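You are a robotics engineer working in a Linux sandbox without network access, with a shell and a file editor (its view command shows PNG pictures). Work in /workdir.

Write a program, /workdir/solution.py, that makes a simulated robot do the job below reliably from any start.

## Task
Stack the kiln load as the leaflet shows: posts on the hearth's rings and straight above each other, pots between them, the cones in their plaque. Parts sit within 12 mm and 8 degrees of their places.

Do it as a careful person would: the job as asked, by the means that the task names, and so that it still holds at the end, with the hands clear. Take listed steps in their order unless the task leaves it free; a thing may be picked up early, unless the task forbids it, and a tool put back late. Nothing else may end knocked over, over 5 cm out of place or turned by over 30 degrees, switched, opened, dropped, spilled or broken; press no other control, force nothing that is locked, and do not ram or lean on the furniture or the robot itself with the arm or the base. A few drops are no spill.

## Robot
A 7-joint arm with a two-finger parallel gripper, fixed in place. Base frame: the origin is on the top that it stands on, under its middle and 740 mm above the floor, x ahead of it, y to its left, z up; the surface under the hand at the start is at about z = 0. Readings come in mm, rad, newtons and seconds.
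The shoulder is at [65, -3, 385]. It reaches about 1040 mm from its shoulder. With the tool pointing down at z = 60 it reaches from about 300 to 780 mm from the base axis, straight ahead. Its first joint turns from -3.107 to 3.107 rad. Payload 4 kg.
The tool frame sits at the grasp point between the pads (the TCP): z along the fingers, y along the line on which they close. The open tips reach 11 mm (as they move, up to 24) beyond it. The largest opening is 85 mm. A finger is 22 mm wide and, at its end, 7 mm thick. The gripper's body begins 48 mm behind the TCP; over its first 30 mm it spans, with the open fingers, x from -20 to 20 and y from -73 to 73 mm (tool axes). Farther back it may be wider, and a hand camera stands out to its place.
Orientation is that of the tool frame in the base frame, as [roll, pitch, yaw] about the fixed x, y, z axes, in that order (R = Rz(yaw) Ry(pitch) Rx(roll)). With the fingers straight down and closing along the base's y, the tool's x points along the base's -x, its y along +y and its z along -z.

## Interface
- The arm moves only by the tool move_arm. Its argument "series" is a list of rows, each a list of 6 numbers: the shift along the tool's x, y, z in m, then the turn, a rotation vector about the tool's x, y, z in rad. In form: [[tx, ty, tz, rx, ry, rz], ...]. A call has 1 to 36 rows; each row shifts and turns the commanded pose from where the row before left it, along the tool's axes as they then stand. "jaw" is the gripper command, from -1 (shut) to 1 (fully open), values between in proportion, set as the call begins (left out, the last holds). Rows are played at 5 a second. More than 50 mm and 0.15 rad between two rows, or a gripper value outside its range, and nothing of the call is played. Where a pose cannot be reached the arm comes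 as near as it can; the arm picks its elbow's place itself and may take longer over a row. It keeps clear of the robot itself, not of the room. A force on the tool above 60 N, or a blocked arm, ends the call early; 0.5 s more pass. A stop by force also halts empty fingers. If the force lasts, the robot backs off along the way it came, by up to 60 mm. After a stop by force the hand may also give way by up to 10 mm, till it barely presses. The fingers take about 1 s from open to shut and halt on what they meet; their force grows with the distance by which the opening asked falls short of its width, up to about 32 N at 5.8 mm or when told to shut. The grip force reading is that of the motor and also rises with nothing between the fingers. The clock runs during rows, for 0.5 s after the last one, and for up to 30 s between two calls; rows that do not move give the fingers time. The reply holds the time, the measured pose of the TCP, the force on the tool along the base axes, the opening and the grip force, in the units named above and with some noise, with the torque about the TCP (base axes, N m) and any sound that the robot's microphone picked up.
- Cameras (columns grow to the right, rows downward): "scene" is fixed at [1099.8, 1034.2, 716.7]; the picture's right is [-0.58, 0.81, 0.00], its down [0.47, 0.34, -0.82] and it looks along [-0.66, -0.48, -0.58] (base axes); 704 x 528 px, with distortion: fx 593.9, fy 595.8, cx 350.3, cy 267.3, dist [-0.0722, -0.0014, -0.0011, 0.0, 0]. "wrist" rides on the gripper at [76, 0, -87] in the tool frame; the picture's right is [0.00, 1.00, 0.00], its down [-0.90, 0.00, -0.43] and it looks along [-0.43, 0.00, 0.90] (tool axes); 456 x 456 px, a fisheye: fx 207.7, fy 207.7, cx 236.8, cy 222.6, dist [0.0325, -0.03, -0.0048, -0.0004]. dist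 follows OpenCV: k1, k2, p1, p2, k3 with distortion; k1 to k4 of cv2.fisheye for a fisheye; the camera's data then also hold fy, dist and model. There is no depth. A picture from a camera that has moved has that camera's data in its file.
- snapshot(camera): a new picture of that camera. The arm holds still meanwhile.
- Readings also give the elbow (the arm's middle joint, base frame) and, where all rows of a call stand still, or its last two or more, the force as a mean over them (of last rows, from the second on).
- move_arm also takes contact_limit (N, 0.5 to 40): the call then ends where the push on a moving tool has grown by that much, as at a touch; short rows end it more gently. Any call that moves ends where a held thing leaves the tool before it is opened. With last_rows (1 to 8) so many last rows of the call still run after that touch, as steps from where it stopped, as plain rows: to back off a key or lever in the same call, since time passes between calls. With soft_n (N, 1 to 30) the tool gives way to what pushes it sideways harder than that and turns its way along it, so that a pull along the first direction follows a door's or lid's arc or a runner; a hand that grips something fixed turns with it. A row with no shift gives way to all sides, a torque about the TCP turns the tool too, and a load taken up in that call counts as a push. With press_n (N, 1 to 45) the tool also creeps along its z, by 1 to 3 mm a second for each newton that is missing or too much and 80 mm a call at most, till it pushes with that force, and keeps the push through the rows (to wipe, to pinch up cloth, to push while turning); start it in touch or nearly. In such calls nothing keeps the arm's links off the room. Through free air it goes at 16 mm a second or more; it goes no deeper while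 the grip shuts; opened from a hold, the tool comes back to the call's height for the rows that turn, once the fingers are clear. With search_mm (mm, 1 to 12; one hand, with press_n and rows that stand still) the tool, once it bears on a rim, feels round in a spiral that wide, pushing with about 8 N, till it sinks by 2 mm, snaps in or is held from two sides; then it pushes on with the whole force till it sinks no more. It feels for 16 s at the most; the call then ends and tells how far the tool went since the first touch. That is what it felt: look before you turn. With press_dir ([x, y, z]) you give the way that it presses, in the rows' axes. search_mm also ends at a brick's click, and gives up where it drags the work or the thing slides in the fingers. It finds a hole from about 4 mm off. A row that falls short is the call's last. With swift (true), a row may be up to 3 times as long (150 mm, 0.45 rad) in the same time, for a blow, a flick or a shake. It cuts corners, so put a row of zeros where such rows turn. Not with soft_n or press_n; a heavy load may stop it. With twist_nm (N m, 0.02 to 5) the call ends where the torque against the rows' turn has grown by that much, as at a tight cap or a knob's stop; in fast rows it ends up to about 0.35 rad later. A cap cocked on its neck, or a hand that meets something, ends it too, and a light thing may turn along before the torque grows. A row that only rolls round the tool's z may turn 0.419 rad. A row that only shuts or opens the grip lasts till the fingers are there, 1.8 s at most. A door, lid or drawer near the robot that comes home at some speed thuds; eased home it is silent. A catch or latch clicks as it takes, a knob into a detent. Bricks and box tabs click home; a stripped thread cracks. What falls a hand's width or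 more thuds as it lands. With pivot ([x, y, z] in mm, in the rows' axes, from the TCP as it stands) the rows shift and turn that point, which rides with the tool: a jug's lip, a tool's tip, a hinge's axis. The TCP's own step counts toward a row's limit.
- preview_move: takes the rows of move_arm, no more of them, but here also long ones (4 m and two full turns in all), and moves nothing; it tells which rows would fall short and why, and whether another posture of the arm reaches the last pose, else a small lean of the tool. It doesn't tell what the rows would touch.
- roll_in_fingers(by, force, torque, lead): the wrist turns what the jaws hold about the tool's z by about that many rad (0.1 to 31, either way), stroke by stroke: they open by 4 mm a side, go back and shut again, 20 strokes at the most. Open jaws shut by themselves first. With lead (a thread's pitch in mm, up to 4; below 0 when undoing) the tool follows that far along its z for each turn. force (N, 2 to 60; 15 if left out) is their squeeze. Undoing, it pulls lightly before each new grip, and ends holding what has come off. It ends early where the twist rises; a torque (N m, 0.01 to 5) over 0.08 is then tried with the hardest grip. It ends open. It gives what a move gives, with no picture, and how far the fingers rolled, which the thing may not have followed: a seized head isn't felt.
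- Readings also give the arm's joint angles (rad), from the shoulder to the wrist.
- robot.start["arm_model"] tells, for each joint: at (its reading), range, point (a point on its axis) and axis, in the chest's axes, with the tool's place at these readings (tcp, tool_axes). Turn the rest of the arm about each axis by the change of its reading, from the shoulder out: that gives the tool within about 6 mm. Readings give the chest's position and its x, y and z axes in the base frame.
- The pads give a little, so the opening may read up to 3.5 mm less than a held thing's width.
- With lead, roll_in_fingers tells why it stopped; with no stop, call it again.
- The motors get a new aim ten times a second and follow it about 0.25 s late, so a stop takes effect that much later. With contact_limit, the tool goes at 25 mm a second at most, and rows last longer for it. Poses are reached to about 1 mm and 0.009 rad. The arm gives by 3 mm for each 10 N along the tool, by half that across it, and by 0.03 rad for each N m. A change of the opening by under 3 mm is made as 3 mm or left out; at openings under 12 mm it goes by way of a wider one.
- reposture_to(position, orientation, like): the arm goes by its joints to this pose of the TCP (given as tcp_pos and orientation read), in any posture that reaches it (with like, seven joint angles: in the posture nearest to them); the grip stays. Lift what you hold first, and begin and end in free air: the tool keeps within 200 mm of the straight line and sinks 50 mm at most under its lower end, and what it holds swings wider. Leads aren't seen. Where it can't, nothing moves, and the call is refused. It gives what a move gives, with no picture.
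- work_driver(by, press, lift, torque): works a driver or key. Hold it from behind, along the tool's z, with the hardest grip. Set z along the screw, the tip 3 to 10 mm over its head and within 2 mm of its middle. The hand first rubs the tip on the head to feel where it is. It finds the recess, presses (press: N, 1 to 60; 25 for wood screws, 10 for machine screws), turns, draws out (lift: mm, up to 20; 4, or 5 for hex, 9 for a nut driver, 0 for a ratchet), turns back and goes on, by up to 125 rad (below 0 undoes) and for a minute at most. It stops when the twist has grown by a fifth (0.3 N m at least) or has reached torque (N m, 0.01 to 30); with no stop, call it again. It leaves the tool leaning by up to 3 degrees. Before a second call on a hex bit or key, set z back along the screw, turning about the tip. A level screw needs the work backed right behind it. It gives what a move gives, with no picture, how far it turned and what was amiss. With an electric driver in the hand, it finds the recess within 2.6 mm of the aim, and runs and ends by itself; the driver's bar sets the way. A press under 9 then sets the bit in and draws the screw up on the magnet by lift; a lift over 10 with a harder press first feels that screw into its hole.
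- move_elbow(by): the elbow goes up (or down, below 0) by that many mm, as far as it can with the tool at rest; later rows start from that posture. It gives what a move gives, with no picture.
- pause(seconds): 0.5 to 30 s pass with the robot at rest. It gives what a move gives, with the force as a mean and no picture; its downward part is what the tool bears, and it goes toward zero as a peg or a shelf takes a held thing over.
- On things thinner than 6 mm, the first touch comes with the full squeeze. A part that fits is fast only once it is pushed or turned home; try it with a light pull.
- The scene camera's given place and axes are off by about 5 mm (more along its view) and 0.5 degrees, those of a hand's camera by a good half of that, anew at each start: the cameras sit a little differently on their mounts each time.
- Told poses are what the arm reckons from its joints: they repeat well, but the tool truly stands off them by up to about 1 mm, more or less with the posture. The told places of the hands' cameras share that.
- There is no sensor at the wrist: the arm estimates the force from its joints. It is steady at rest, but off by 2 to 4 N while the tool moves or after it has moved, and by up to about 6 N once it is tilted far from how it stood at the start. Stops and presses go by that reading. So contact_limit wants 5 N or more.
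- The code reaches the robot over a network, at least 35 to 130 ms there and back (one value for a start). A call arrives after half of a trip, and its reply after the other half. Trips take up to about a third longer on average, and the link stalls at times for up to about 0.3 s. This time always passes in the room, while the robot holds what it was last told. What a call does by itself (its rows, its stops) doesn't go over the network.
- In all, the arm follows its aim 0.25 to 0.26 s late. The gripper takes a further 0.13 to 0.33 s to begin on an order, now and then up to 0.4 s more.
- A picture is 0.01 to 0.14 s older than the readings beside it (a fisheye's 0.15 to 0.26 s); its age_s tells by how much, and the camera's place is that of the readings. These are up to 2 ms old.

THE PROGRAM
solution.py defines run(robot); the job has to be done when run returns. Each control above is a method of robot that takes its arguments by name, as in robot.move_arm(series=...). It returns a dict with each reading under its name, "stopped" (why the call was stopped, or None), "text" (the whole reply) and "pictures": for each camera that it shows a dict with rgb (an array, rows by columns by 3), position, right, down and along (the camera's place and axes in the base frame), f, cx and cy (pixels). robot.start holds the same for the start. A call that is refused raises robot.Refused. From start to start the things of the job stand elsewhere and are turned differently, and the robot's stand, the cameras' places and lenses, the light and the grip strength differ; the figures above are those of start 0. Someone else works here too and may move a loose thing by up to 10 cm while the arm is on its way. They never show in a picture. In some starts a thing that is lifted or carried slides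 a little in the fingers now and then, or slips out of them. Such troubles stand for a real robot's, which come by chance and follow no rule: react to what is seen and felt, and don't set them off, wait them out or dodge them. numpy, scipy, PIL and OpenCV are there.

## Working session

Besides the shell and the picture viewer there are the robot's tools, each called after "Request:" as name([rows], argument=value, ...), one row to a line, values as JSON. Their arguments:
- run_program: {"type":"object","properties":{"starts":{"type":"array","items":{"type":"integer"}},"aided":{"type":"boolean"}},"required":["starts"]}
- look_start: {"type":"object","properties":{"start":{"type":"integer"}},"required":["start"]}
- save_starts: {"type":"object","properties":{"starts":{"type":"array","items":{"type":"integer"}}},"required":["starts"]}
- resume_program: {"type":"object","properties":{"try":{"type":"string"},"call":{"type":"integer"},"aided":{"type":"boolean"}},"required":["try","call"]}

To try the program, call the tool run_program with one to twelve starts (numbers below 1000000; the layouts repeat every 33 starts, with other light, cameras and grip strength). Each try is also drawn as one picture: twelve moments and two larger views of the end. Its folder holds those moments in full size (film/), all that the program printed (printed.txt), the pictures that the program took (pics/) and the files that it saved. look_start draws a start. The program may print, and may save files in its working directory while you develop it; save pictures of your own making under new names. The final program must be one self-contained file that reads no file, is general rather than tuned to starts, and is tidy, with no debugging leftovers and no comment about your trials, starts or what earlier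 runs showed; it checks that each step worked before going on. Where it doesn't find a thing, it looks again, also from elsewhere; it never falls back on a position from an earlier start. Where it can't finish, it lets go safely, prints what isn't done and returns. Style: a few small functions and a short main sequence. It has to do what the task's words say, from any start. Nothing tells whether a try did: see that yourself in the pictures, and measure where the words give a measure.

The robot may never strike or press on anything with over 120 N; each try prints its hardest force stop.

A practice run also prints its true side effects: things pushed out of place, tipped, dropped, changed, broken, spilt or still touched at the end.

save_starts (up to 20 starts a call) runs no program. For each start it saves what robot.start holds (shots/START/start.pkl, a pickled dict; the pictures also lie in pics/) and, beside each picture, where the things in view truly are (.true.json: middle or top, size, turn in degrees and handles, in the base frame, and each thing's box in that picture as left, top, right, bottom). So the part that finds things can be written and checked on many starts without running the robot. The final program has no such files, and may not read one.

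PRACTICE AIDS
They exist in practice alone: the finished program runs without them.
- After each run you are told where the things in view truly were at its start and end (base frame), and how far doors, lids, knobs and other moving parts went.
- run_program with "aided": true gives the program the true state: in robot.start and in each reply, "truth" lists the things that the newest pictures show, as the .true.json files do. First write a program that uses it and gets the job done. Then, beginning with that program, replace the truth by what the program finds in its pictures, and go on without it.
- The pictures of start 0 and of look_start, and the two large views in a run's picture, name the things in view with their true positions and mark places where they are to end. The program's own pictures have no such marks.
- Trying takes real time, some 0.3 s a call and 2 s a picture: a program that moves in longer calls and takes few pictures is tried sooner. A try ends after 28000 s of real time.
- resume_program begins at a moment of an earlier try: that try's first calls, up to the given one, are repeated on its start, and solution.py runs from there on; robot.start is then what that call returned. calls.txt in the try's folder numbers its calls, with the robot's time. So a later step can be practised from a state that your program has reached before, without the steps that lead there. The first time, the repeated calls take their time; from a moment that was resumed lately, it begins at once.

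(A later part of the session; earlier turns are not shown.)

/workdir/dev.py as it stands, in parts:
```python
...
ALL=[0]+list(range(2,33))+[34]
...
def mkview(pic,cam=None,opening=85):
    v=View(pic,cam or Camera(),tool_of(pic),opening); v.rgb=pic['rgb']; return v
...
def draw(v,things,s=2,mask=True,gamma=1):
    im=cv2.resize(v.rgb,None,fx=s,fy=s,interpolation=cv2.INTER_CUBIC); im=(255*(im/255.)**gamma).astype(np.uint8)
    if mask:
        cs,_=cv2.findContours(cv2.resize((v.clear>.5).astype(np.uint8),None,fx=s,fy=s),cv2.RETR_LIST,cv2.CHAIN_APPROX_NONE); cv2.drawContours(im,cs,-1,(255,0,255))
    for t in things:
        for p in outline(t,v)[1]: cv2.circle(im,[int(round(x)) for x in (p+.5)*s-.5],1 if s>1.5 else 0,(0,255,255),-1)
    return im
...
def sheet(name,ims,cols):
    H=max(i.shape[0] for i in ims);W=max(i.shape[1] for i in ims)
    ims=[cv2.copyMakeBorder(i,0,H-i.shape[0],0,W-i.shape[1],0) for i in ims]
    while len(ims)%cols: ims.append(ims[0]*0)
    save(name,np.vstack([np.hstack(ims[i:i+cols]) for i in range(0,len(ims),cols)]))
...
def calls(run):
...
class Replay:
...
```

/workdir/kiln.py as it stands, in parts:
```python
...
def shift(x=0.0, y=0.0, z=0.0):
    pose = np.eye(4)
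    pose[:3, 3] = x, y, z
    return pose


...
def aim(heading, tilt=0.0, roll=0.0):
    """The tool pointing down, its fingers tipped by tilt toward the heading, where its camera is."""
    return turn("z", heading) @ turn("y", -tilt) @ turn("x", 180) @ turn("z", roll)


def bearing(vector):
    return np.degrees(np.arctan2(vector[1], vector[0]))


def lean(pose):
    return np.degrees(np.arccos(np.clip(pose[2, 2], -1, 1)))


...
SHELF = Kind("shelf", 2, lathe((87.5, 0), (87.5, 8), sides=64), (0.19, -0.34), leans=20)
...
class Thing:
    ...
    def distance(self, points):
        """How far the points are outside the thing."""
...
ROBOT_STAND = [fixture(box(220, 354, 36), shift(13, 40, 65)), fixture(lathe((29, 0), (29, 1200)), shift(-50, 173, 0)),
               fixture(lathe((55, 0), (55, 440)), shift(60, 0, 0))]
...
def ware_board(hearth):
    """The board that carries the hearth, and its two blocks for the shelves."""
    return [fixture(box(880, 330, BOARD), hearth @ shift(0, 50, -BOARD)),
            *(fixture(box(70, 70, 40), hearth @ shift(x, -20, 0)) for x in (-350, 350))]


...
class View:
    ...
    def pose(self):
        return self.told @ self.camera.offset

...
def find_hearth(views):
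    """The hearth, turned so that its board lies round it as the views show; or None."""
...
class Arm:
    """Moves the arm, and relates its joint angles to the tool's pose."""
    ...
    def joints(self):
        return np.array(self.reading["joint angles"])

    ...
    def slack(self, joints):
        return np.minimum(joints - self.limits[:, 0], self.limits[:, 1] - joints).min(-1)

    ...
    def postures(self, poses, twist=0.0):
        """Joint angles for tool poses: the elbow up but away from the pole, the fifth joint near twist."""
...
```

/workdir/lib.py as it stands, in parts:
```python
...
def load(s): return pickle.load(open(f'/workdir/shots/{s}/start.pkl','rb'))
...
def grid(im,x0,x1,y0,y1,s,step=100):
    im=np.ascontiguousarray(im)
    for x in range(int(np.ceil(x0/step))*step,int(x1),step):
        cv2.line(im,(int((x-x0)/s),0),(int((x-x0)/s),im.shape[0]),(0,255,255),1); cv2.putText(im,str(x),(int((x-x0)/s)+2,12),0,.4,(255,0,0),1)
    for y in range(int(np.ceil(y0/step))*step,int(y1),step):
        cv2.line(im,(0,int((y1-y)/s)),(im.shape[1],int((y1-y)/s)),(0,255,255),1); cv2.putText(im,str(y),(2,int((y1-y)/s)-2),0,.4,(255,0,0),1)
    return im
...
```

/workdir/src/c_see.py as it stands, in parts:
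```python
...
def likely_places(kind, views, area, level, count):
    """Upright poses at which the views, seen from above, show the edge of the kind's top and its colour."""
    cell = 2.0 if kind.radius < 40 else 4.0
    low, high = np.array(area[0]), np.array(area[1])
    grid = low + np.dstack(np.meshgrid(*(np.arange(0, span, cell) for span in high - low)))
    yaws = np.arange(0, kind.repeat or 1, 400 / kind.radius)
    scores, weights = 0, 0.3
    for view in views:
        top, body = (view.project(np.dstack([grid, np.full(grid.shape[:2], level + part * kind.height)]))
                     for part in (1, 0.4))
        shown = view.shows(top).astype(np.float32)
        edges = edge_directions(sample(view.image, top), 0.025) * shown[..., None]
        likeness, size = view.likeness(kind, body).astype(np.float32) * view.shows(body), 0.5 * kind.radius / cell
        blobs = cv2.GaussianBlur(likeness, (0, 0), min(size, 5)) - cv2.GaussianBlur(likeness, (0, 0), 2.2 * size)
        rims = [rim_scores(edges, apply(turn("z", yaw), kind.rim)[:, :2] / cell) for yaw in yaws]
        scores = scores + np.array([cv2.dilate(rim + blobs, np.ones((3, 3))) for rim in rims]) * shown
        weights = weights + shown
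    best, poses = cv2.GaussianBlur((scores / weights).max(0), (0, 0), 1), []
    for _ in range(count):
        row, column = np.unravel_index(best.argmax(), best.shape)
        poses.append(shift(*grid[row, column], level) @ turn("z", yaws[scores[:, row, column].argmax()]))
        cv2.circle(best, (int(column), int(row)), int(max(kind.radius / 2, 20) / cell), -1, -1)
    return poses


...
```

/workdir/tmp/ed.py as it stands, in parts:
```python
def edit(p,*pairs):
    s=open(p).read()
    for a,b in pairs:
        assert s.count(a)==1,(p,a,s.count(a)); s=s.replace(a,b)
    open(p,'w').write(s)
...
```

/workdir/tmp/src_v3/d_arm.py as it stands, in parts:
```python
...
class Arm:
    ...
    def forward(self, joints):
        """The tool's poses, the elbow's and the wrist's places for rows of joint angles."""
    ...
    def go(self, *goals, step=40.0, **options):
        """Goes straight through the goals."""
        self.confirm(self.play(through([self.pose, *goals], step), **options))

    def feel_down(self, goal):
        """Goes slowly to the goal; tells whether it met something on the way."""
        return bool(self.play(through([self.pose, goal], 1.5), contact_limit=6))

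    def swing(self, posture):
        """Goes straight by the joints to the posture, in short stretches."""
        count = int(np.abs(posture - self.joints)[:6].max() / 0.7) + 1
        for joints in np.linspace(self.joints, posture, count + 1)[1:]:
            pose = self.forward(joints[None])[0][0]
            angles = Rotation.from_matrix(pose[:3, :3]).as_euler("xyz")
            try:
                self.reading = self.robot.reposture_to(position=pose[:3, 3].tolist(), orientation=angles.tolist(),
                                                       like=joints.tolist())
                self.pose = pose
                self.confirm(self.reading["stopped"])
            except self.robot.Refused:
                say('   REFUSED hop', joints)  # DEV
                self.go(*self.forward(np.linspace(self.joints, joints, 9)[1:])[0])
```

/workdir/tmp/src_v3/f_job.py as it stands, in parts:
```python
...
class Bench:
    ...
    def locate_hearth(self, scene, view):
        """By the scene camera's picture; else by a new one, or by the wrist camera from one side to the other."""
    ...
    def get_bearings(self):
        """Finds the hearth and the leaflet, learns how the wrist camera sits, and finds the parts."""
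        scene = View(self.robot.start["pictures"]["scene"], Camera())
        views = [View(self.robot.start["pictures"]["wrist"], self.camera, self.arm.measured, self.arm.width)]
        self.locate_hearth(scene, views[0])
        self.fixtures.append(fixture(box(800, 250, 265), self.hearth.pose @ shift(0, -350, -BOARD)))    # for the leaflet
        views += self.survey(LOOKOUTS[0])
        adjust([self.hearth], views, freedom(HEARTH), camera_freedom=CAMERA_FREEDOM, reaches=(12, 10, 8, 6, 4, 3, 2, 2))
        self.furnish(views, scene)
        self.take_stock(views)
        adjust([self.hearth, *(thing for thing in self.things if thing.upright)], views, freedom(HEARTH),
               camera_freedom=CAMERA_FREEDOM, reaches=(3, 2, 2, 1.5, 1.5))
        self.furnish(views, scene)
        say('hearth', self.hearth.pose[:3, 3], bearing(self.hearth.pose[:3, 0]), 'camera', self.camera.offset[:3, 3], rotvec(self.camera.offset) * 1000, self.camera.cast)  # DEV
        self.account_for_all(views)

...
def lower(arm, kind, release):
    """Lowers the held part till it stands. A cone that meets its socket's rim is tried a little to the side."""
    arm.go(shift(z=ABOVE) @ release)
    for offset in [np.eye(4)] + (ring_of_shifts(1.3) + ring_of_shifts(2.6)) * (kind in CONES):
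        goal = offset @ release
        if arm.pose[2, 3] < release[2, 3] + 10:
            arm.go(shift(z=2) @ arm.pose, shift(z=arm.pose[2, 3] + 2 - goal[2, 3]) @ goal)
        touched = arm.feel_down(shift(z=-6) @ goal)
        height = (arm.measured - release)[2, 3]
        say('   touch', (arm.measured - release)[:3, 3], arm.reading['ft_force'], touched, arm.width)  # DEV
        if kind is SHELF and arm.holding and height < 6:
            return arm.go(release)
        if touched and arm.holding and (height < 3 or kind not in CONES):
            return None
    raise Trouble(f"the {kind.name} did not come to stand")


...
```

```bash
cd /workdir; for s in 115 125; do echo == $s; grep -v guess runs/019_start$s/log.txt | cut -c1-220 | tail -50; done
```

```text
== 115
   options 161 [51, 52, 53]
   options 128 [51, 53, 57]
   options 115 [52, 67, 70]
   options 626 [6, 6, 6]
   options 444 [6, 6, 6]
   options 678 [9, 9, 9]
   options 143 [6, 6, 6]
   options 503 [19, 19, 19]
   options 545 [20, 20, 20]
   options 485 [20, 20, 26]
   options 448 [20, 20, 25]
   options 524 [20, 20, 21]
   options 126 [10, 11, 12]
   options 151 [10, 11, 12]
   options 131 [10, 11, 12]
   options 112 [10, 11, 12]
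TROUBLE no tall post was found that can be brought to its place 0
Traceback (most recent call last):
  File "solution.py", line 1093, in build
    move = choose_move(bench, skip=5 * max(troubles - 1, 0))
  File "solution.py", line 991, in choose_move
    raise Trouble(f"no {place.kind.name} was found that can be brought to its place")
<run_path>.Trouble: no tall post was found that can be brought to its place

During handling of the above exception, another exception occurred:

Traceback (most recent call last):
  File "solution.py", line 1157, in run
    try: _run(robot)
         ~~~~^^^^^^^
  File "solution.py", line 1115, in run
    build(bench)
    ~~~~~^^^^^^^
  File "solution.py", line 1105, in build
    bench.account_for_all()
    ~~~~~~~~~~~~~~~~~~~~~^^
  File "solution.py", line 941, in account_for_all
    self.take_stock(views)
    ~~~~~~~~~~~~~~~^^^^^^^
  File "solution.py", line 934, in take_stock
    for thing in find_parts(kind, missing, views, self.floors(kind), self.scenery()) if missing else []:
                 ~~~~~~~~~~^^^^^^^^^^^^^^^^^^^^^^^^^^^^^^^^^^^^^^^^^^^^^^^^^^^^^^^^^
  File "solution.py", line 481, in find_parts
    for pose in likely_places(shape, views, area, floor.top, count + spare):
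                ~~~~~~~~~~~~~^^^^^^^^^^^^^^^^^^^^^^^^^^^^^^^^^^^^^^^^^^^^^^
  File "solution.py", line 401, in likely_places
    best, poses = cv2.GaussianBlur((scores / weights).max(0), (0, 0), 1), []
                                   ^^^^^^^^^^^^^^^^^^^^^^
AttributeError: 'float' object has no attribute 'max'

== 125
   options 0 []
   options 2 [506, 515]
   options 1 [506]
   options 630 [5, 5, 6]
   options 482 [5, 5, 5]
   options 502 [5, 5, 5]
   options 681 [9, 10, 10]
   options 517 [15, 15, 15]
   options 582 [20, 20, 24]
   options 561 [24, 27, 28]
   options 536 [25, 26, 29]
   options 562 [20, 21, 22]
   options 66 [26, 27, 28]
   options 89 [25, 26, 27]
   options 79 [25, 26, 27]
   options 66 [26, 27, 29]
TROUBLE no tall post was found that can be brought to its place 0
Traceback (most recent call last):
  File "solution.py", line 1093, in build
    move = choose_move(bench, skip=5 * max(troubles - 1, 0))
  File "solution.py", line 991, in choose_move
    raise Trouble(f"no {place.kind.name} was found that can be brought to its place")
<run_path>.Trouble: no tall post was found that can be brought to its place

During handling of the above exception, another exception occurred:

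Traceback (most recent call last):
  File "solution.py", line 1157, in run
    try: _run(robot)
         ~~~~^^^^^^^
  File "solution.py", line 1115, in run
    build(bench)
    ~~~~~^^^^^^^
  File "solution.py", line 1105, in build
    bench.account_for_all()
    ~~~~~~~~~~~~~~~~~~~~~^^
  File "solution.py", line 941, in account_for_all
    self.take_stock(views)
    ~~~~~~~~~~~~~~~^^^^^^^
  File "solution.py", line 934, in take_stock
    for thing in find_parts(kind, missing, views, self.floors(kind), self.scenery()) if missing else []:
                 ~~~~~~~~~~^^^^^^^^^^^^^^^^^^^^^^^^^^^^^^^^^^^^^^^^^^^^^^^^^^^^^^^^^
  File "solution.py", line 481, in find_parts
    for pose in likely_places(shape, views, area, floor.top, count + spare):
                ~~~~~~~~~~~~~^^^^^^^^^^^^^^^^^^^^^^^^^^^^^^^^^^^^^^^^^^^^^^
  File "solution.py", line 401, in likely_places
    best, poses = cv2.GaussianBlur((scores / weights).max(0), (0, 0), 1), []
                                   ^^^^^^^^^^^^^^^^^^^^^^
AttributeError: 'float' object has no attribute 'max'
```

```bash
cd /workdir; python - <<'EOF'
from dev import *
ims=[]
for s in (115,125):
    cs=calls(f'019_start{s}'); r=cs[0][2]
    print({k:v for k,v in r.items() if k in ('tcp_pos','orientation','joint angles','elbow')})
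    v=mkview(r['pictures']['scene']); h=find_hearth([v]); print(h.pose[:3,3],bearing(h.pose[:3,0]))
    ims+= [draw(v,[h,*ware_board(h.pose)],1,False), r['pictures']['wrist']['rgb']]
sheet('tmp/a.png',ims,2)
EOF
```

```text
{'tcp_pos': [541.8, 42.4, 313.4], 'orientation': [-3.141, 0.0, 3.141], 'joint angles': [0.819, 0.878, 1.464, 1.545, -0.874, 1.504, -2.477], 'elbow': [292.1, 232.1, 649.1]}
[444.06 391.17  12.  ] -0.43112246865726034
{'tcp_pos': [539.8, 68.4, 302.9], 'orientation': [-3.142, 0.002, -3.141], 'joint angles': [0.869, 0.89, 1.45, 1.56, -0.887, 1.484, -2.524], 'elbow': [282.0, 246.2, 645.0]}
[437.09 406.06  12.  ] 0.25240390064499935
```

View /workdir/tmp/a.png

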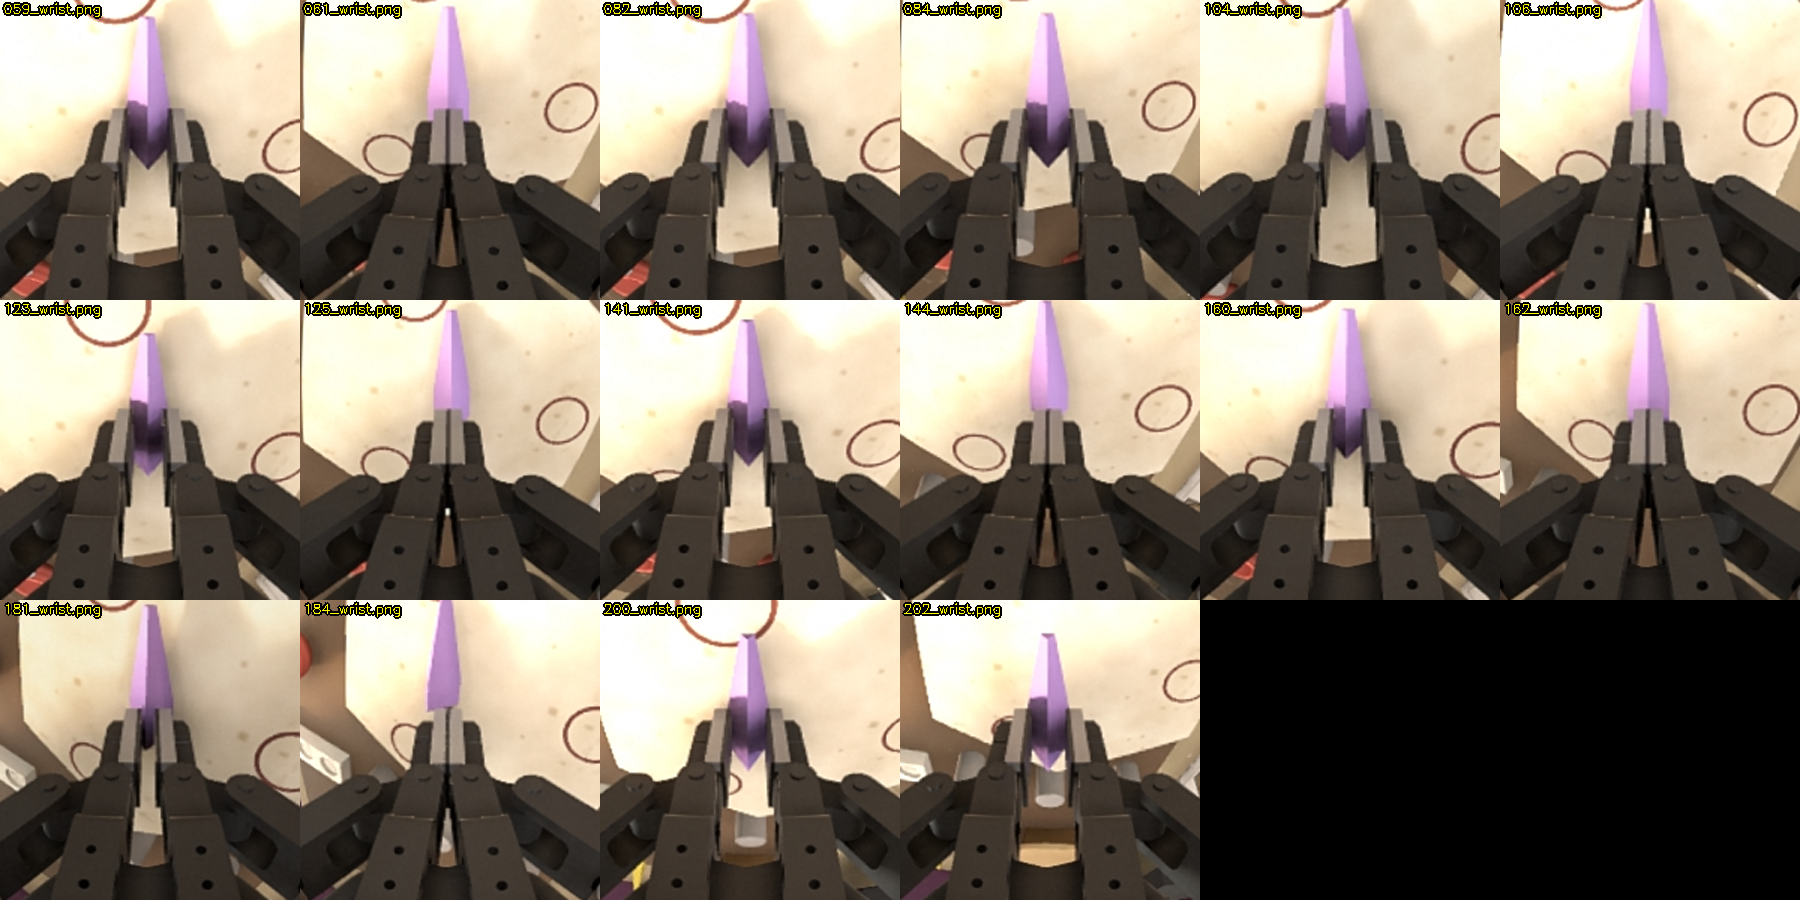

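```bash
cd /workdir; grep -n "def save" -A4 lib.py; python - <<'EOF'
from dev import *
for s in (115,125):
    r=Replay(f'019_start{s}'); a=Arm(r)
    print(a.joints, a.limits.T)
    p=a.postures(a.pose[None],a.joints[4]); print(p,a.slack(p))
for n in ALL:
    class M: start=lib.load(n)
    a=Arm(M); p=a.postures(a.pose[None],a.joints[4])[0]; print(n,a.pose[:3,3],a.joints,p,round(a.slack(p),2))
EOF
```

```text
53:def save(n,im): cv2.imwrite(f'/workdir/tmp/{n}.png',np.ascontiguousarray(im[:,:,::-1]))
[ 0.82  0.88  1.46  1.54 -0.87  1.5  -2.48] [[-3.05 -2.2  -3.05  0.03 -3.05 -2.04 -3.05]
 [ 1.83  2.2   3.05  2.53  3.05  2.04  3.05]]
[[0.09 0.49 0.   1.52 0.   1.13 3.05]] [0.]
[ 0.87  0.89  1.45  1.56 -0.89  1.48 -2.52] [[-3.05 -2.2  -3.05  0.03 -3.05 -2.04 -3.05]
 [ 1.83  2.2   3.05  2.53  3.05  2.04  3.05]]
[[ 0.14  0.5   0.    1.53 -0.    1.1   3.  ]] [0.05]
0 [272.8 369.9 366.9] [ 1.    0.32 -0.07  1.6   0.02  1.22  2.08] [ 1.05  0.32  0.    1.6  -0.    1.22  2.09] 0.78
2 [288.1 358.4 352.8] [ 0.94  0.33 -0.08  1.64  0.03  1.18  2.11] [1.   0.33 0.   1.64 0.   1.18 2.14] 0.83
3 [ -3.  459.7 331.7] [ 1.63  0.44 -0.11  1.55  0.05  1.16  1.39] [ 1.6   0.44 -0.16  1.55  0.07  1.16  1.37] 0.23
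4 [ 70.2 511.5 316.1] [ 1.5   0.56 -0.09  1.4   0.05  1.19  1.55] [ 1.55  0.55  0.    1.4  -0.    1.19  1.59] 0.28
5 [525.  141.3 276.7] [-0.01  0.59 -0.49  1.56  0.3   1.07  2.59] [0.3  0.54 0.   1.57 0.   1.03 2.85] 0.21
6 [508.1 123.1 268.9] [-0.02  0.55 -0.44  1.64  0.27  1.01  2.64] [ 0.27  0.5   0.    1.66 -0.    0.98  2.87] 0.18
7 [107.7 496.8 350.4] [ 1.52  0.49  0.07  1.39 -0.04  1.26  1.7 ] [1.47 0.49 0.   1.38 0.   1.26 1.67] 0.36
8 [486.3 242.5 356. ] [ 0.27  0.5  -0.39  1.4   0.19  1.28  2.47] [ 0.52  0.47  0.    1.41 -0.    1.27  2.62] 0.43
9 [207.6 410.9 364.9] [ 1.15  0.34 -0.1   1.57  0.04  1.22  1.89] [ 1.23  0.34  0.    1.58 -0.    1.22  1.92] 0.6
10 [113.8 445.2 296.8] [ 1.34  0.45 -0.15  1.66  0.08  1.04  1.62] [1.45 0.44 0.   1.67 0.   1.04 1.69] 0.38
11 [217.4 476.4 341.1] [ 1.23  0.51 -0.04  1.39  0.02  1.24  1.88] [ 1.25  0.51  0.    1.4  -0.    1.24  1.89] 0.58
12 [222.9 416.8 314.5] [ 1.14  0.42 -0.08  1.64  0.04  1.09  1.91] [1.2  0.41 0.   1.64 0.   1.09 1.94] 0.63
13 [385.2 279.  317.1] [ 0.55  0.38 -0.21  1.69  0.09  1.08  2.35] [ 0.71  0.37  0.    1.7  -0.    1.07  2.43] 0.62
14 [342.1 360.3 265.7] [ 0.81  0.5  -0.13  1.68  0.08  0.96  2.17] [ 0.91  0.49  0.    1.69 -0.    0.96  2.24] 0.82
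15 [ 446.3 -205.6  369.8] [-0.09  0.36  0.56  1.58 -0.2   1.25 -2.46] [-0.49  0.34  0.    1.56  0.    1.24 -2.65] 0.4
16 [-18.8 459.6 355.2] [ 1.67  0.42 -0.09  1.49  0.04  1.23  1.37] [ 1.56  0.43 -0.27  1.5   0.12  1.24  1.29] 0.27
17 [111.4 429.6 292.4] [ 1.31  0.42 -0.19  1.72  0.09  1.01  1.61] [ 1.45  0.41  0.    1.73 -0.    1.    1.69] 0.38
18 [289.1 460.  296. ] [ 1.02  0.58 -0.14  1.43  0.09  1.14  1.97] [ 1.11  0.57  0.    1.43 -0.    1.13  2.03] 0.72
19 [192.9 478.3 319.1] [ 1.23  0.52 -0.1   1.46  0.05  1.17  1.8 ] [ 1.3   0.51  0.    1.46 -0.    1.17  1.84] 0.53
20 [485.1 246.9 318.9] [ 0.24  0.55 -0.45  1.46  0.25  1.19  2.41] [0.53 0.5  0.   1.48 0.   1.16 2.62] 0.44
21 [154.3 426.  284.4] [ 1.23  0.44 -0.17  1.73  0.09  0.99  1.71] [1.35 0.43 0.   1.73 0.   0.99 1.79] 0.48
22 [379.6 389.2 326.9] [ 0.79  0.53 -0.14  1.41  0.08  1.2   2.2 ] [ 0.88  0.52  0.    1.42 -0.    1.2   2.26] 0.8
23 [265.9 474.4 276.3] [ 1.09  0.61 -0.12  1.45  0.08  1.09  1.92] [1.16 0.6  0.   1.45 0.   1.08 1.98] 0.67
24 [446.4 321.3 304.1] [ 0.57  0.55 -0.2   1.46  0.12  1.14  2.35] [ 0.69  0.54  0.    1.46 -0.    1.14  2.45] 0.61
25 [138.4 451.7 360.6] [ 1.31  0.4  -0.13  1.51  0.05  1.24  1.7 ] [ 1.4   0.39  0.    1.51 -0.    1.23  1.74] 0.43
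26 [334.5 427.9 292.1] [ 0.9   0.58 -0.17  1.45  0.1   1.12  2.06] [ 1.    0.57  0.    1.46 -0.    1.12  2.14] 0.83
27 [455.8 294.9 369.6] [ 0.5   0.48 -0.22  1.36  0.1   1.31  2.42] [0.64 0.47 0.   1.36 0.   1.31 2.5 ] 0.55
28 [466.4 279.  339.5] [ 0.38  0.52 -0.35  1.42  0.18  1.23  2.39] [0.6  0.49 0.   1.43 0.   1.22 2.54] 0.51
29 [187.  382.3 324. ] [ 1.19  0.31 -0.07  1.76  0.02  1.07  1.87] [1.25 0.31 0.   1.77 0.   1.07 1.89] 0.58
30 [358.6 287.3 365.5] [ 0.66  0.3  -0.13  1.64  0.04  1.2   2.34] [ 0.77  0.29  0.    1.65 -0.    1.2   2.38] 0.68
31 [520.9 198.3 320.4] [ 0.02  0.62 -0.66  1.42  0.38  1.24  2.43] [ 0.41  0.52  0.    1.44 -0.    1.18  2.74] 0.32
32 [ 56.8 456.5 368. ] [ 1.52  0.39 -0.08  1.5   0.03  1.25  1.54] [ 1.58  0.38 -0.    1.5   0.    1.26  1.56] 0.25
34 [222.  403.  354.5] [ 1.11  0.35 -0.11  1.6   0.04  1.19  1.92] [ 1.19  0.34  0.    1.61 -0.    1.19  1.95] 0.64
```

```bash
cd /workdir; grep -v guess runs/019_start117/log.txt | grep -n -B32 -A48 "yellow cone did not" | cut -c1-200
```

```text
259-   from plaque [284.9  564.22  12.  ] to [449.19 442.27 164.  ] tilt 0 0 width 34
260-   picture 357 t 669.0
261-   refit plaque [-0.14  0.37  0.  ] 0.1 [0.94 0.69 1.  ] [284.76 564.59  12.  ]
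262-   picture 360 t 672.0
263-   refit plaque [-0.05  0.18  0.  ] 0.2 [0.93 0.77 1.  ] [284.71 564.77  12.  ]
264-   grip 33.9 42.5 [-2.2, 1.2, 0.2] [-0.29  0.03 -0.61]
265-   lifted 33.9 [-0.64, -0.1, -0.73]
266-   touch [0.51 0.23 0.61] [-1.3, 1.8, 1.7] True 33.9
267-   picture 371 t 693.0
268-   refit plaque [0.35 0.4  0.  ] 0.1 [0.92 0.54 1.  ] [449.54 442.67 164.  ]
269-STEP yellow cone [485.24 442.72 174.  ] 0 1 1
270-   options 60 [161, 162, 165]
271-   from yellow cone [ 64.84 538.99  12.  ] to [485.24 442.72 174.  ] tilt 0 0 width 17.5
272-   picture 375 t 698.7
273-   refit yellow cone [-0.1   0.71  0.  ] 2.8 [0.8  0.87 1.  ] [ 64.73 539.71  12.  ]
274-   picture 378 t 701.7
275-   refit yellow cone [0.26 0.62 0.  ] 3.7 [0.85 0.81 1.  ] [ 64.99 540.32  12.  ]
276-   grip 17.1 42.9 [-0.3, 0.3, 0.5] [-0.22 -0.53 -0.4 ]
277-   lifted 17.1 [-0.57, -0.96, -1.53]
278-   touch [ 0.65  0.78 -0.2 ] [-1.5, -0.2, 5.2] False 17.1
279-   touch [ 1.35  0.48 -0.3 ] [-1.5, 0.6, 5.1] False 17.1
280-   touch [ 1.35  0.98 -0.3 ] [-0.6, 0.2, 4.9] False 17.1
281-   touch [ 0.85  1.38 -0.1 ] [-0.5, -0.3, 4.5] False 17.1
282-   touch [ 0.15  0.78 -0.4 ] [-0.5, 0.2, 3.7] False 17.1
283-   touch [ 0.35  0.18 -0.3 ] [-0.8, -0.1, 3.7] False 17.1
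284-   touch [ 0.95  0.38 -0.3 ] [-1.5, -0.4, 4.0] False 17.1
285-   touch [ 2.45  0.68 -0.2 ] [-1.6, -0.1, 4.0] False 17.1
286-   touch [ 2.65  2.38 -0.2 ] [-0.8, -0.7, 4.7] False 17.1
287-   touch [-0.05  2.58 -0.3 ] [0.6, 0.4, 4.8] False 17.1
288-   touch [-1.35  1.08 -0.2 ] [-0.2, 1.8, 4.6] False 17.1
289-   touch [-0.85 -0.62 -0.3 ] [-1.0, 1.6, 5.7] False 17.1
290-   touch [ 1.75 -1.22 -0.5 ] [-2.5, 0.2, 6.7] False 17.1
291:TROUBLE the yellow cone did not come to stand 410
292-   picture 421 t 784.2
293-   picture 425 t 791.1
294-   picture 429 t 798.9
295-   picture 433 t 803.4
296-   refit shelf [1.1 0.1 0. ] 0.0 [0.69 0.5  3.27] [448.35 396.05 156.  ]
297-   refit vase [ 1.1 -0.2  0. ] 0.0 [0.91 0.78 3.31] [496.07 373.26 164.  ]
298-   refit vase [1.53 1.08 0.  ] 0.0 [0.92 0.85 3.46] [405.6  374.01 164.  ]
299-   refit plaque [-0.28 -1.94  0.  ] 0.5 [0.91 0.68 3.  ] [449.27 440.73 164.  ]
300-   found yellow cone [ 64.5  539.97  42.  ] 0 0.56
301-   found orange cone [174.49 538.92  42.  ] 0 0.66
302-   found purple cone [119.26 539.51  42.  ] 0 0.66
303-STEP yellow cone [484.97 440.46 174.  ] 0 1 1
304-   options 60 [161, 164, 165]
305-   from yellow cone [ 64.5  539.97  12.  ] to [484.97 440.46 174.  ] tilt 0 0 width 17.5
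306-   picture 437 t 812.8
307-   refit yellow cone [0.47 0.6  0.  ] 5.4 [0.82 0.85 1.  ] [ 64.97 540.57  12.  ]
308-   picture 440 t 815.8
309-   refit yellow cone [0.24 0.47 0.  ] 2.8 [0.84 0.84 1.  ] [ 65.21 541.04  12.  ]
310-   grip 17.1 43.1 [0.7, 1.9, 1.5] [-0.21 -0.21 -0.5 ]
311-   lifted 17.1 [-1.64, 1.82, -1.04]
312-   touch [0.35 0.39 0.5 ] [-1.5, 1.2, 1.7] True 17.1
313-   picture 451 t 839.1
314-   refit yellow cone [0.38 0.33 0.  ] 3.9 [0.75 0.94 1.  ] [485.35 440.8  174.  ]
315-STEP orange cone [449.27 440.73 174.  ] 0 1 1
316-   options 34 [130, 134, 135]
317-   from orange cone [174.49 538.92  12.  ] to [449.27 440.73 174.  ] tilt 0 0 width 17.5
318-   picture 455 t 843.9
319-   refit orange cone [0.56 0.64 0.  ] 2.8 [0.81 0.95 1.  ] [175.04 539.55  12.  ]
320-   picture 458 t 846.9
321-   refit orange cone [0.11 0.59 0.  ] 1.3 [0.86 0.96 1.  ] [175.15 540.15  12.  ]
322-   grip 17.1 42.6 [0.0, 0.5, 1.1] [-0.54 -0.05 -0.2 ]
323-   lifted 17.1 [-0.38, 0.84, 1.0]
324-   touch [ 0.33  0.17 -0.1 ] [-3.2, 0.8, -0.5] True 17.1
325-   picture 469 t 869.3
326-   refit orange cone [-0.18  0.63  0.  ] 3.9 [0.73 0.98 1.  ] [449.09 441.36 174.  ]
327-STEP purple cone [413.57 441.   174.  ] 0 1 1
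328-   options 40 [149, 154, 156]
329-   from purple cone [119.26 539.51  12.  ] to [413.57 441.   174.  ] tilt 0 0 width 17.5
330-   picture 473 t 874.4
331-   refit purple cone [0.7  0.07 0.  ] 9.5 [0.76 0.84 1.  ] [119.96 539.58  12.  ]
332-   picture 476 t 877.6
333-   refit purple cone [0.14 0.65 0.  ] 4.0 [0.86 0.73 1.  ] [120.1  540.23  12.  ]
334-   grip 17.1 43.3 [-2.3, 2.2, -1.6] [-0.21 -0.44 -0.2 ]
335-   lifted 17.1 [-2.05, 0.64, -1.52]
336-   touch [-0.07  0.4   0.2 ] [-2.9, 0.0, -2.0] True 17.1
337-   picture 487 t 900.4
338-   refit purple cone [-0.23  1.07  0.  ] 3.3 [0.73 0.88 1.  ] [413.33 442.07 174.  ]
339-   picture 491 t 912.9
```

Request:
save_starts(starts=[1000,1001,1002,1003,1004,1005,1006,1007,1008,1009,1010,1011,1012,1013,1014,1015,1016,1017,1018,1019])

```text
shots/1000: start.pkl, pics/000_scene.true.json, pics/000_wrist.true.json
shots/1001: start.pkl, pics/000_scene.true.json, pics/000_wrist.true.json
shots/1002: start.pkl, pics/000_scene.true.json, pics/000_wrist.true.json
shots/1003: start.pkl, pics/000_scene.true.json, pics/000_wrist.true.json
shots/1004: start.pkl, pics/000_scene.true.json, pics/000_wrist.true.json
shots/1005: start.pkl, pics/000_scene.true.json, pics/000_wrist.true.json
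shots/1006: start.pkl, pics/000_scene.true.json, pics/000_wrist.true.json
shots/1007: start.pkl, pics/000_scene.true.json, pics/000_wrist.true.json
shots/1008: start.pkl, pics/000_scene.true.json, pics/000_wrist.true.json
shots/1009: start.pkl, pics/000_scene.true.json, pics/000_wrist.true.json
shots/1010: start.pkl, pics/000_scene.true.json, pics/000_wrist.true.json
shots/1011: start.pkl, pics/000_scene.true.json, pics/000_wrist.true.json
shots/1012: start.pkl, pics/000_scene.true.json, pics/000_wrist.true.json
shots/1013: start.pkl, pics/000_scene.true.json, pics/000_wrist.true.json
shots/1014: start.pkl, pics/000_scene.true.json, pics/000_wrist.true.json
shots/1015: start.pkl, pics/000_scene.true.json, pics/000_wrist.true.json
shots/1016: start.pkl, pics/000_scene.true.json, pics/000_wrist.true.json
shots/1017: start.pkl, pics/000_scene.true.json, pics/000_wrist.true.json
shots/1018: start.pkl, pics/000_scene.true.json, pics/000_wrist.true.json
shots/1019: start.pkl, pics/000_scene.true.json, pics/000_wrist.true.json
```

```bash
cd /workdir; python - <<'EOF'
from dev import *
cs=calls('019_start117')
for i in list(range(382,392))+[445,446,447,448,449]:
    n,kw,r=cs[i]
    print(i,n,len(kw.get('series',[])),{k:v for k,v in kw.items() if k not in('series','position','orientation','like')},np.sum(kw['series'],0)[:3]*1000 if 'series' in kw else '',r.get('tcp_pos'),r.get('ft_force'),r.get('clock'),r['stopped'])
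print(cs[385][2]['text']); print(cs[448][2]['text'])
for n in range(1000,1020):
    class M: start=lib.load(n)
    a=Arm(M); p=a.postures(a.pose[None],a.joints[4])[0]; print(n,n%33,a.pose[:3,3],a.joints,round(a.slack(p),2))
EOF
```

```text
382 move_arm 4 {} [  0.   0. -60.] [64.5, 543.0, 131.3] [-1.1, 1.0, -0.6] 710.4 None
383 reposture_to 0 {}  [275.5, 494.2, 204.2] [-1.1, 0.9, 0.7] 712.5 None
384 reposture_to 0 {}  [485.6, 445.0, 295.2] [-0.9, 0.9, 0.6] 714.5 None
385 move_arm 4 {} [-0. -0. 58.] [485.2, 445.0, 237.7] [-1.5, 1.8, 1.1] 715.9 None
386 move_arm 27 {'contact_limit': 6} [ 0. -0. 36.] [485.9, 446.4, 207.5] [-1.5, -0.2, 5.2] 721.9 None
387 move_arm 4 {} [-1.3  0.  -2. ] [486.1, 446.2, 207.7] [-1.1, 1.0, 2.5] 723.3 None
388 move_arm 4 {'contact_limit': 6} [-0.  0.  2.] [486.6, 446.1, 207.4] [-1.5, 0.6, 5.1] 724.7 None
389 move_arm 4 {} [ 0.65  1.13 -2.  ] [486.5, 446.3, 207.5] [-0.2, 0.7, 2.3] 726.1 None
390 move_arm 4 {'contact_limit': 6} [-0.  0.  2.] [486.6, 446.6, 207.4] [-0.6, 0.2, 4.9] 727.5 None
391 move_arm 4 {} [ 1.3 -0.  -2. ] [486.1, 446.6, 207.7] [0.6, 0.4, 1.5] 728.9 None
445 reposture_to 0 {}  [273.0, 489.3, 203.9] [-1.2, 1.8, -0.5] 826.2 None
446 reposture_to 0 {}  [483.2, 438.7, 295.4] [-1.4, 0.5, -0.5] 828.4 None
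447 move_arm 4 {} [-0. -0. 58.] [482.1, 439.4, 237.7] [-2.0, 0.8, -0.1] 829.8 None
448 move_arm 27 {'contact_limit': 6} [ 0.  0. 36.] [482.8, 439.4, 208.2] [-1.5, 1.2, 1.7] 835.5 stopped in row 26: the force on the tool changed by as much as was asked; the commanded pose now lies on the row's line, as far along as the tool got
449 move_arm 1 {'jaw': -0.3058823529411765} [0. 0. 0.] [482.8, 439.4, 208.1] [-1.2, 1.4, 0.7] 836.7 None
clock: 715.9
tcp_pos: [485.2, 445.0, 237.7]
orientation: [3.14, -0.002, 3.138]
ft_force: [-1.5, 1.8, 1.1]
mean force: [-1.53, 1.35, 0.24]
moment: [-0.42, 0.06, 0.16]
gripper_width: 17.1
grip_force: 42.9
joint angles: [0.798, 0.867, -0.016, 1.061, 0.01, 1.213, 2.327]
elbow: [288.0, 225.9, 657.3]
joints allow a turn about the tool's z of: [5.934, -1.047]
chest position: [-0.1, -0.2, 384.8]
chest axes: [[1.0, 0.0, 0.0], [0.0, 1.0, 0.0], [0.0, 0.0, 1.0]]
clock: 835.5
tcp_pos: [482.8, 439.4, 208.2]
orientation: [3.14, 0.0, 2.094]
ft_force: [-1.5, 1.2, 1.7]
moment: [-0.44, -0.16, 0.06]
gripper_width: 17.1
grip_force: 42.7
joint angles: [0.799, 0.883, -0.003, 1.129, 0.003, 1.127, 1.29]
elbow: [289.9, 229.1, 652.0]
joints allow a turn about the tool's z of: [4.887, -2.269]
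chest position: [-0.1, -0.2, 384.8]
chest axes: [[1.0, 0.0, 0.0], [0.0, 1.0, 0.0], [0.0, 0.0, 1.0]]
stopped in row 26: the force on the tool changed by as much as was asked; the commanded pose now lies on the row's line, as far along as the tool got
1000 10 [ 14.6 459.6 365.9] [ 1.62  0.4  -0.07  1.49  0.03  1.25  1.45] 0.18
1001 11 [541.8  37.1 322.2] [ 0.81  0.88  1.49  1.53 -0.88  1.54 -2.46] -0.01
1002 12 [465.8 280.5 365.1] [ 0.44  0.49 -0.27  1.37  0.13  1.3   2.43] 0.52
1003 13 [425.9 138.1 345.9] [-0.01  0.3  -0.48  1.75  0.15  1.13  2.63] 0.27
1004 14 [474.7 243.4 285.8] [ 0.26  0.56 -0.43  1.56  0.25  1.08  2.4 ] 0.44
1005 15 [505.  210.9 336.5] [ 0.07  0.57 -0.62  1.42  0.34  1.25  2.42] 0.36
1006 16 [365.9 401.5 295.3] [ 0.8   0.57 -0.19  1.46  0.11  1.12  2.13] 0.83
1007 17 [380.1 387.9 337.1] [ 0.92  0.51  0.06  1.4  -0.03  1.23  2.29] 0.79
1008 18 [-45.2 470.9 293.1] [ 1.7   0.52 -0.13  1.55  0.07  1.08  1.29] 0.28
1009 19 [-41.9 457.8 330.3] [ 1.7   0.45 -0.13  1.53  0.06  1.16  1.3 ] 0.31
1010 20 [120.3 434.2 311.3] [ 1.38  0.4  -0.07  1.68  0.03  1.07  1.68] 0.4
1011 21 [  6.2 459.8 363.7] [ 1.64  0.4  -0.07  1.49  0.03  1.25  1.44] 0.21
1012 22 [515.5 234.  261.8] [ 0.17  0.67 -0.51  1.48  0.35  1.08  2.39] 0.39
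1013 23 [140.1 506.8 293.3] [ 1.33  0.58 -0.13  1.44  0.08  1.13  1.67] 0.42
1014 24 [419.4 127.8 364.3] [-0.13  0.28 -0.6   1.73  0.17  1.19  2.63] 0.26
1015 25 [423.8 203.9 314.9] [ 0.09  0.41 -0.58  1.73  0.25  1.08  2.39] 0.42
1016 26 [ 37.2 435.6 342.4] [ 1.55  0.36 -0.1   1.62  0.04  1.16  1.48] 0.21
1017 27 [ -4.1 459.2 296.5] [ 1.62  0.47 -0.13  1.61  0.07  1.06  1.37] 0.23
1018 28 [ 84.  452.1 280.1] [ 1.4   0.47 -0.17  1.68  0.09  1.    1.54] 0.31
1019 29 [297.9 373.2 364.1] [ 0.93  0.36 -0.1   1.55  0.04  1.23  2.11] 0.81
```

```bash
cd /workdir; grep -v guess runs/019_start119/log.txt | grep -B10 -A34 "fingers missed" | cut -c1-200; grep -h "touch" runs/019_start*/log.txt | awk '{print $(NF-1), ($NF<10?"shelf":"other")}' | sort | uniq -c; python - <<'EOF'
from dev import *
import re,collections
c=collections.Counter()
for s in (116,118,119,120,121,122,123,124,126):
    for n,kw,r in calls(f'019_start{s}'):
        if kw.get('contact_limit')==6:
            m=re.search(r'row (\d+)',r['stopped'] or ''); c[(r['gripper_width']<10, int(m.group(1))-len(kw['series']) if m else None)]+=1
print(sorted(c.items(),key=str))
EOF
```

```text
   picture 225 t 430.8
   refit dish [-0.04  0.96  0.  ] 0.0 [0.96 0.97 1.  ] [449.78 454.79 116.  ]
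STEP dish [404.11 375.16 116.  ] 0 2 2
   options 3552 [38, 38, 38]
   from dish [227.87 319.37  12.  ] to [404.11 375.16 116.  ] tilt 15 15 width 49
   picture 230 t 442.1
   refit dish [ 1.77 -2.03  0.  ] 0.0 [0.95 0.98 1.  ] [229.64 317.34  12.  ]
   picture 233 t 445.1
   refit dish [ 0.21 -0.42  0.  ] 0.0 [0.95 0.97 1.  ] [229.85 316.92  12.  ]
   grip 0.0 20.4 [1.7, 0.7, 0.7] [-0.05  0.02 -0.18]
TROUBLE the fingers missed the dish 236
   picture 241 t 460.2
   picture 245 t 467.2
   picture 249 t 475.0
   picture 253 t 479.6
   refit shelf [0.01 0.15 0.  ] 0.0 [0.79 0.72 3.31] [450.53 401.4  108.  ]
   refit dish [ 0.4  -0.48  0.  ] 0.0 [0.95 0.95 3.  ] [450.18 454.31 116.  ]
   refit short post [-0.44  0.04  0.  ] 0.0 [0.84 0.79 3.  ] [506.43 434.52 116.  ]
   refit short post [-0.28  0.28  0.  ] 0.0 [0.74 0.8  3.  ] [448.87 336.02 116.  ]
   refit short post [-0.35 -0.09  0.  ] 0.0 [0.92 0.91 3.  ] [392.17 435.17 116.  ]
   found shelf [100.05 381.99  56.  ] 0 0.91
   found dish [284.2  325.22  26.  ] 0 0.92
   found dish [138.67 607.28  26.  ] 0 0.92
   found vase [711.59 612.26  43.  ] 0 0.93
   found vase [591.93 602.38  43.  ] 0 0.93
   found yellow cone [ 64.43 542.47  42.  ] 0 0.6
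   found orange cone [162.72 533.98  42.  ] 0 0.7
   found purple cone [111.28 537.55  42.  ] 0 0.67
   found plaque [295.25 571.07  20.  ] 0 0.86
STEP dish [404.11 375.16 116.  ] 0 2 2
   options 3605 [27, 27, 28]
   from dish [284.2  325.22  12.  ] to [404.11 375.16 116.  ] tilt 0 0 width 49
   picture 258 t 492.9
   refit dish [ 0.91 -1.3   0.  ] 0.0 [0.96 0.98 1.  ] [285.11 323.93  12.  ]
   picture 261 t 496.0
   refit dish [ 0.06 -0.12  0.  ] 0.0 [0.93 0.94 1.  ] [285.18 323.81  12.  ]
   grip 48.8 24.1 [0.3, 1.8, 2.2] [-0.05 -0.17 -0.52]
   lifted 48.8 [0.07, 1.12, 0.01]
   touch [-0.11  0.14  0.52] [0.0, -0.1, 1.7] True 48.8
   picture 272 t 517.8
   refit dish [-0.68  0.4   0.  ] 0.0 [0.96 0.98 1.  ] [403.43 375.56 116.  ]
STEP dish [495.1 374.9 116. ] 0 1 1
   options 1894 [42, 42, 42]
   from dish [138.67 607.28  12.  ] to [495.1 374.9 116. ] tilt 0 0 width 49
   picture 276 t 524.4
     13 False other
     20 False shelf
    180 True other
      1 True shelf
[((False, -1), 20), ((False, -2), 66), ((False, -3), 59), ((False, -4), 14), ((False, -5), 2), ((False, -6), 1), ((True, -1), 1), ((True, None), 18)]
```

```bash
cd /workdir; python - <<'EOF'
from ed import *
edit('src/d_arm.py',
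 ('''                self.go(*self.forward(np.linspace(self.joints, joints, 9)[1:])[0])
''','''                self.go(*self.forward(np.linspace(self.joints, joints, 9)[1:])[0])

    def get_ready(self):
        """Rises, and takes the usual posture with the camera facing outward."""
        x, y, _ = self.pose[:3, 3]
        self.go(shift(z=420 - self.pose[2, 3]) @ self.pose)
        self.swing(self.postures((shift(x, y, 420) @ aim(bearing((x, y))))[None])[0])
'''))
edit('src/f_job.py',
 ('''        self.locate_hearth(scene, views[0])
''','''        self.arm.get_ready()
        self.locate_hearth(scene, views[0])
'''),
 ('touched = arm.feel_down(shift(z=-6) @ goal)','touched = arm.feel_down(shift(z=-6 if kind is SHELF else -12) @ goal)'))
edit('src/c_see.py',
 ('scores, weights = 0, 0.3','scores, weights = np.zeros((len(yaws), *grid.shape[:2])), 0.3'))
EOF
./build.sh; python - <<'EOF'
from dev import *
def test(name,start):
    class M: pass
    M.start=start; a=Arm(M); x,y,z=a.pose[:3,3]
    q1=a.postures((shift(x,y,420)@aim(bearing((x,y))))[None])[0]
    P,E,W=a.forward(np.linspace(a.joints,q1,21))
    g=min(o.distance(np.linspace(E,W,7)).min() for o in ROBOT_STAND[1:2]); g2=ROBOT_STAND[1].distance(np.linspace(E,np.tile(a.shoulder,(21,1)),7)).min()
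    print(name,a.pose[:3,3].round(),q1,'minz',P[:,2,3].min().round(),'dev',norm(P[:,:2,3]-[x,y],axis=1).max().round(),'tilt',(180-np.array([lean(p) for p in P])).max().round(),'pole',round(g),round(g2))
for s in (115,125): test(s,Replay(f'019_start{s}').start)
for s in (1001,1005,1008,1009,1014,31,15,16): test(s,lib.load(s))
EOF
```

```text
115 [542.  42. 313.] [ 0.09  0.42  0.    1.28  0.    1.44 -0.01] minz 306.0 dev 37.0 tilt 13.0 pole 293 170
125 [540.  68. 303.] [ 0.14  0.42  0.    1.27  0.    1.45 -0.02] minz 298.0 dev 37.0 tilt 13.0 pole 289 167
1001 [542.  37. 322.] [ 0.08  0.42  0.    1.28  0.    1.44 -0.01] minz 312.0 dev 38.0 tilt 13.0 pole 294 170
1005 [505. 211. 336.] [ 0.44  0.44  0.    1.24  0.    1.46 -0.05] minz 333.0 dev 7.0 tilt 2.0 pole 260 176
1008 [-45. 471. 293.] [ 1.54  0.44 -0.41  1.28  0.17  1.46 -0.27] minz 292.0 dev 6.0 tilt 0.0 pole 61 59
1009 [-42. 458. 330.] [ 1.51  0.41 -0.43  1.33  0.17  1.44 -0.27] minz 329.0 dev 3.0 tilt 0.0 pole 57 57
1014 [419. 128. 364.] [ 0.34  0.18  0.    1.61  0.    1.35 -0.05] minz 362.0 dev 7.0 tilt 1.0 pole 204 176
31 [521. 198. 320.] [ 0.41  0.47  0.    1.21  0.    1.47 -0.04] minz 316.0 dev 8.0 tilt 2.0 pole 271 176
15 [ 446. -206.  370.] [-0.49  0.31  0.    1.44  0.    1.39  0.06] minz 372.0 dev 7.0 tilt 1.0 pole 289 176
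16 [-19. 460. 355.] [ 1.56  0.39 -0.28  1.34  0.11  1.43 -0.22] minz 355.0 dev 2.0 tilt 0.0 pole 63 63
```

```bash
cd /workdir; python -c "import solution"; rm -f log.txt
```

```text
(no output)
```

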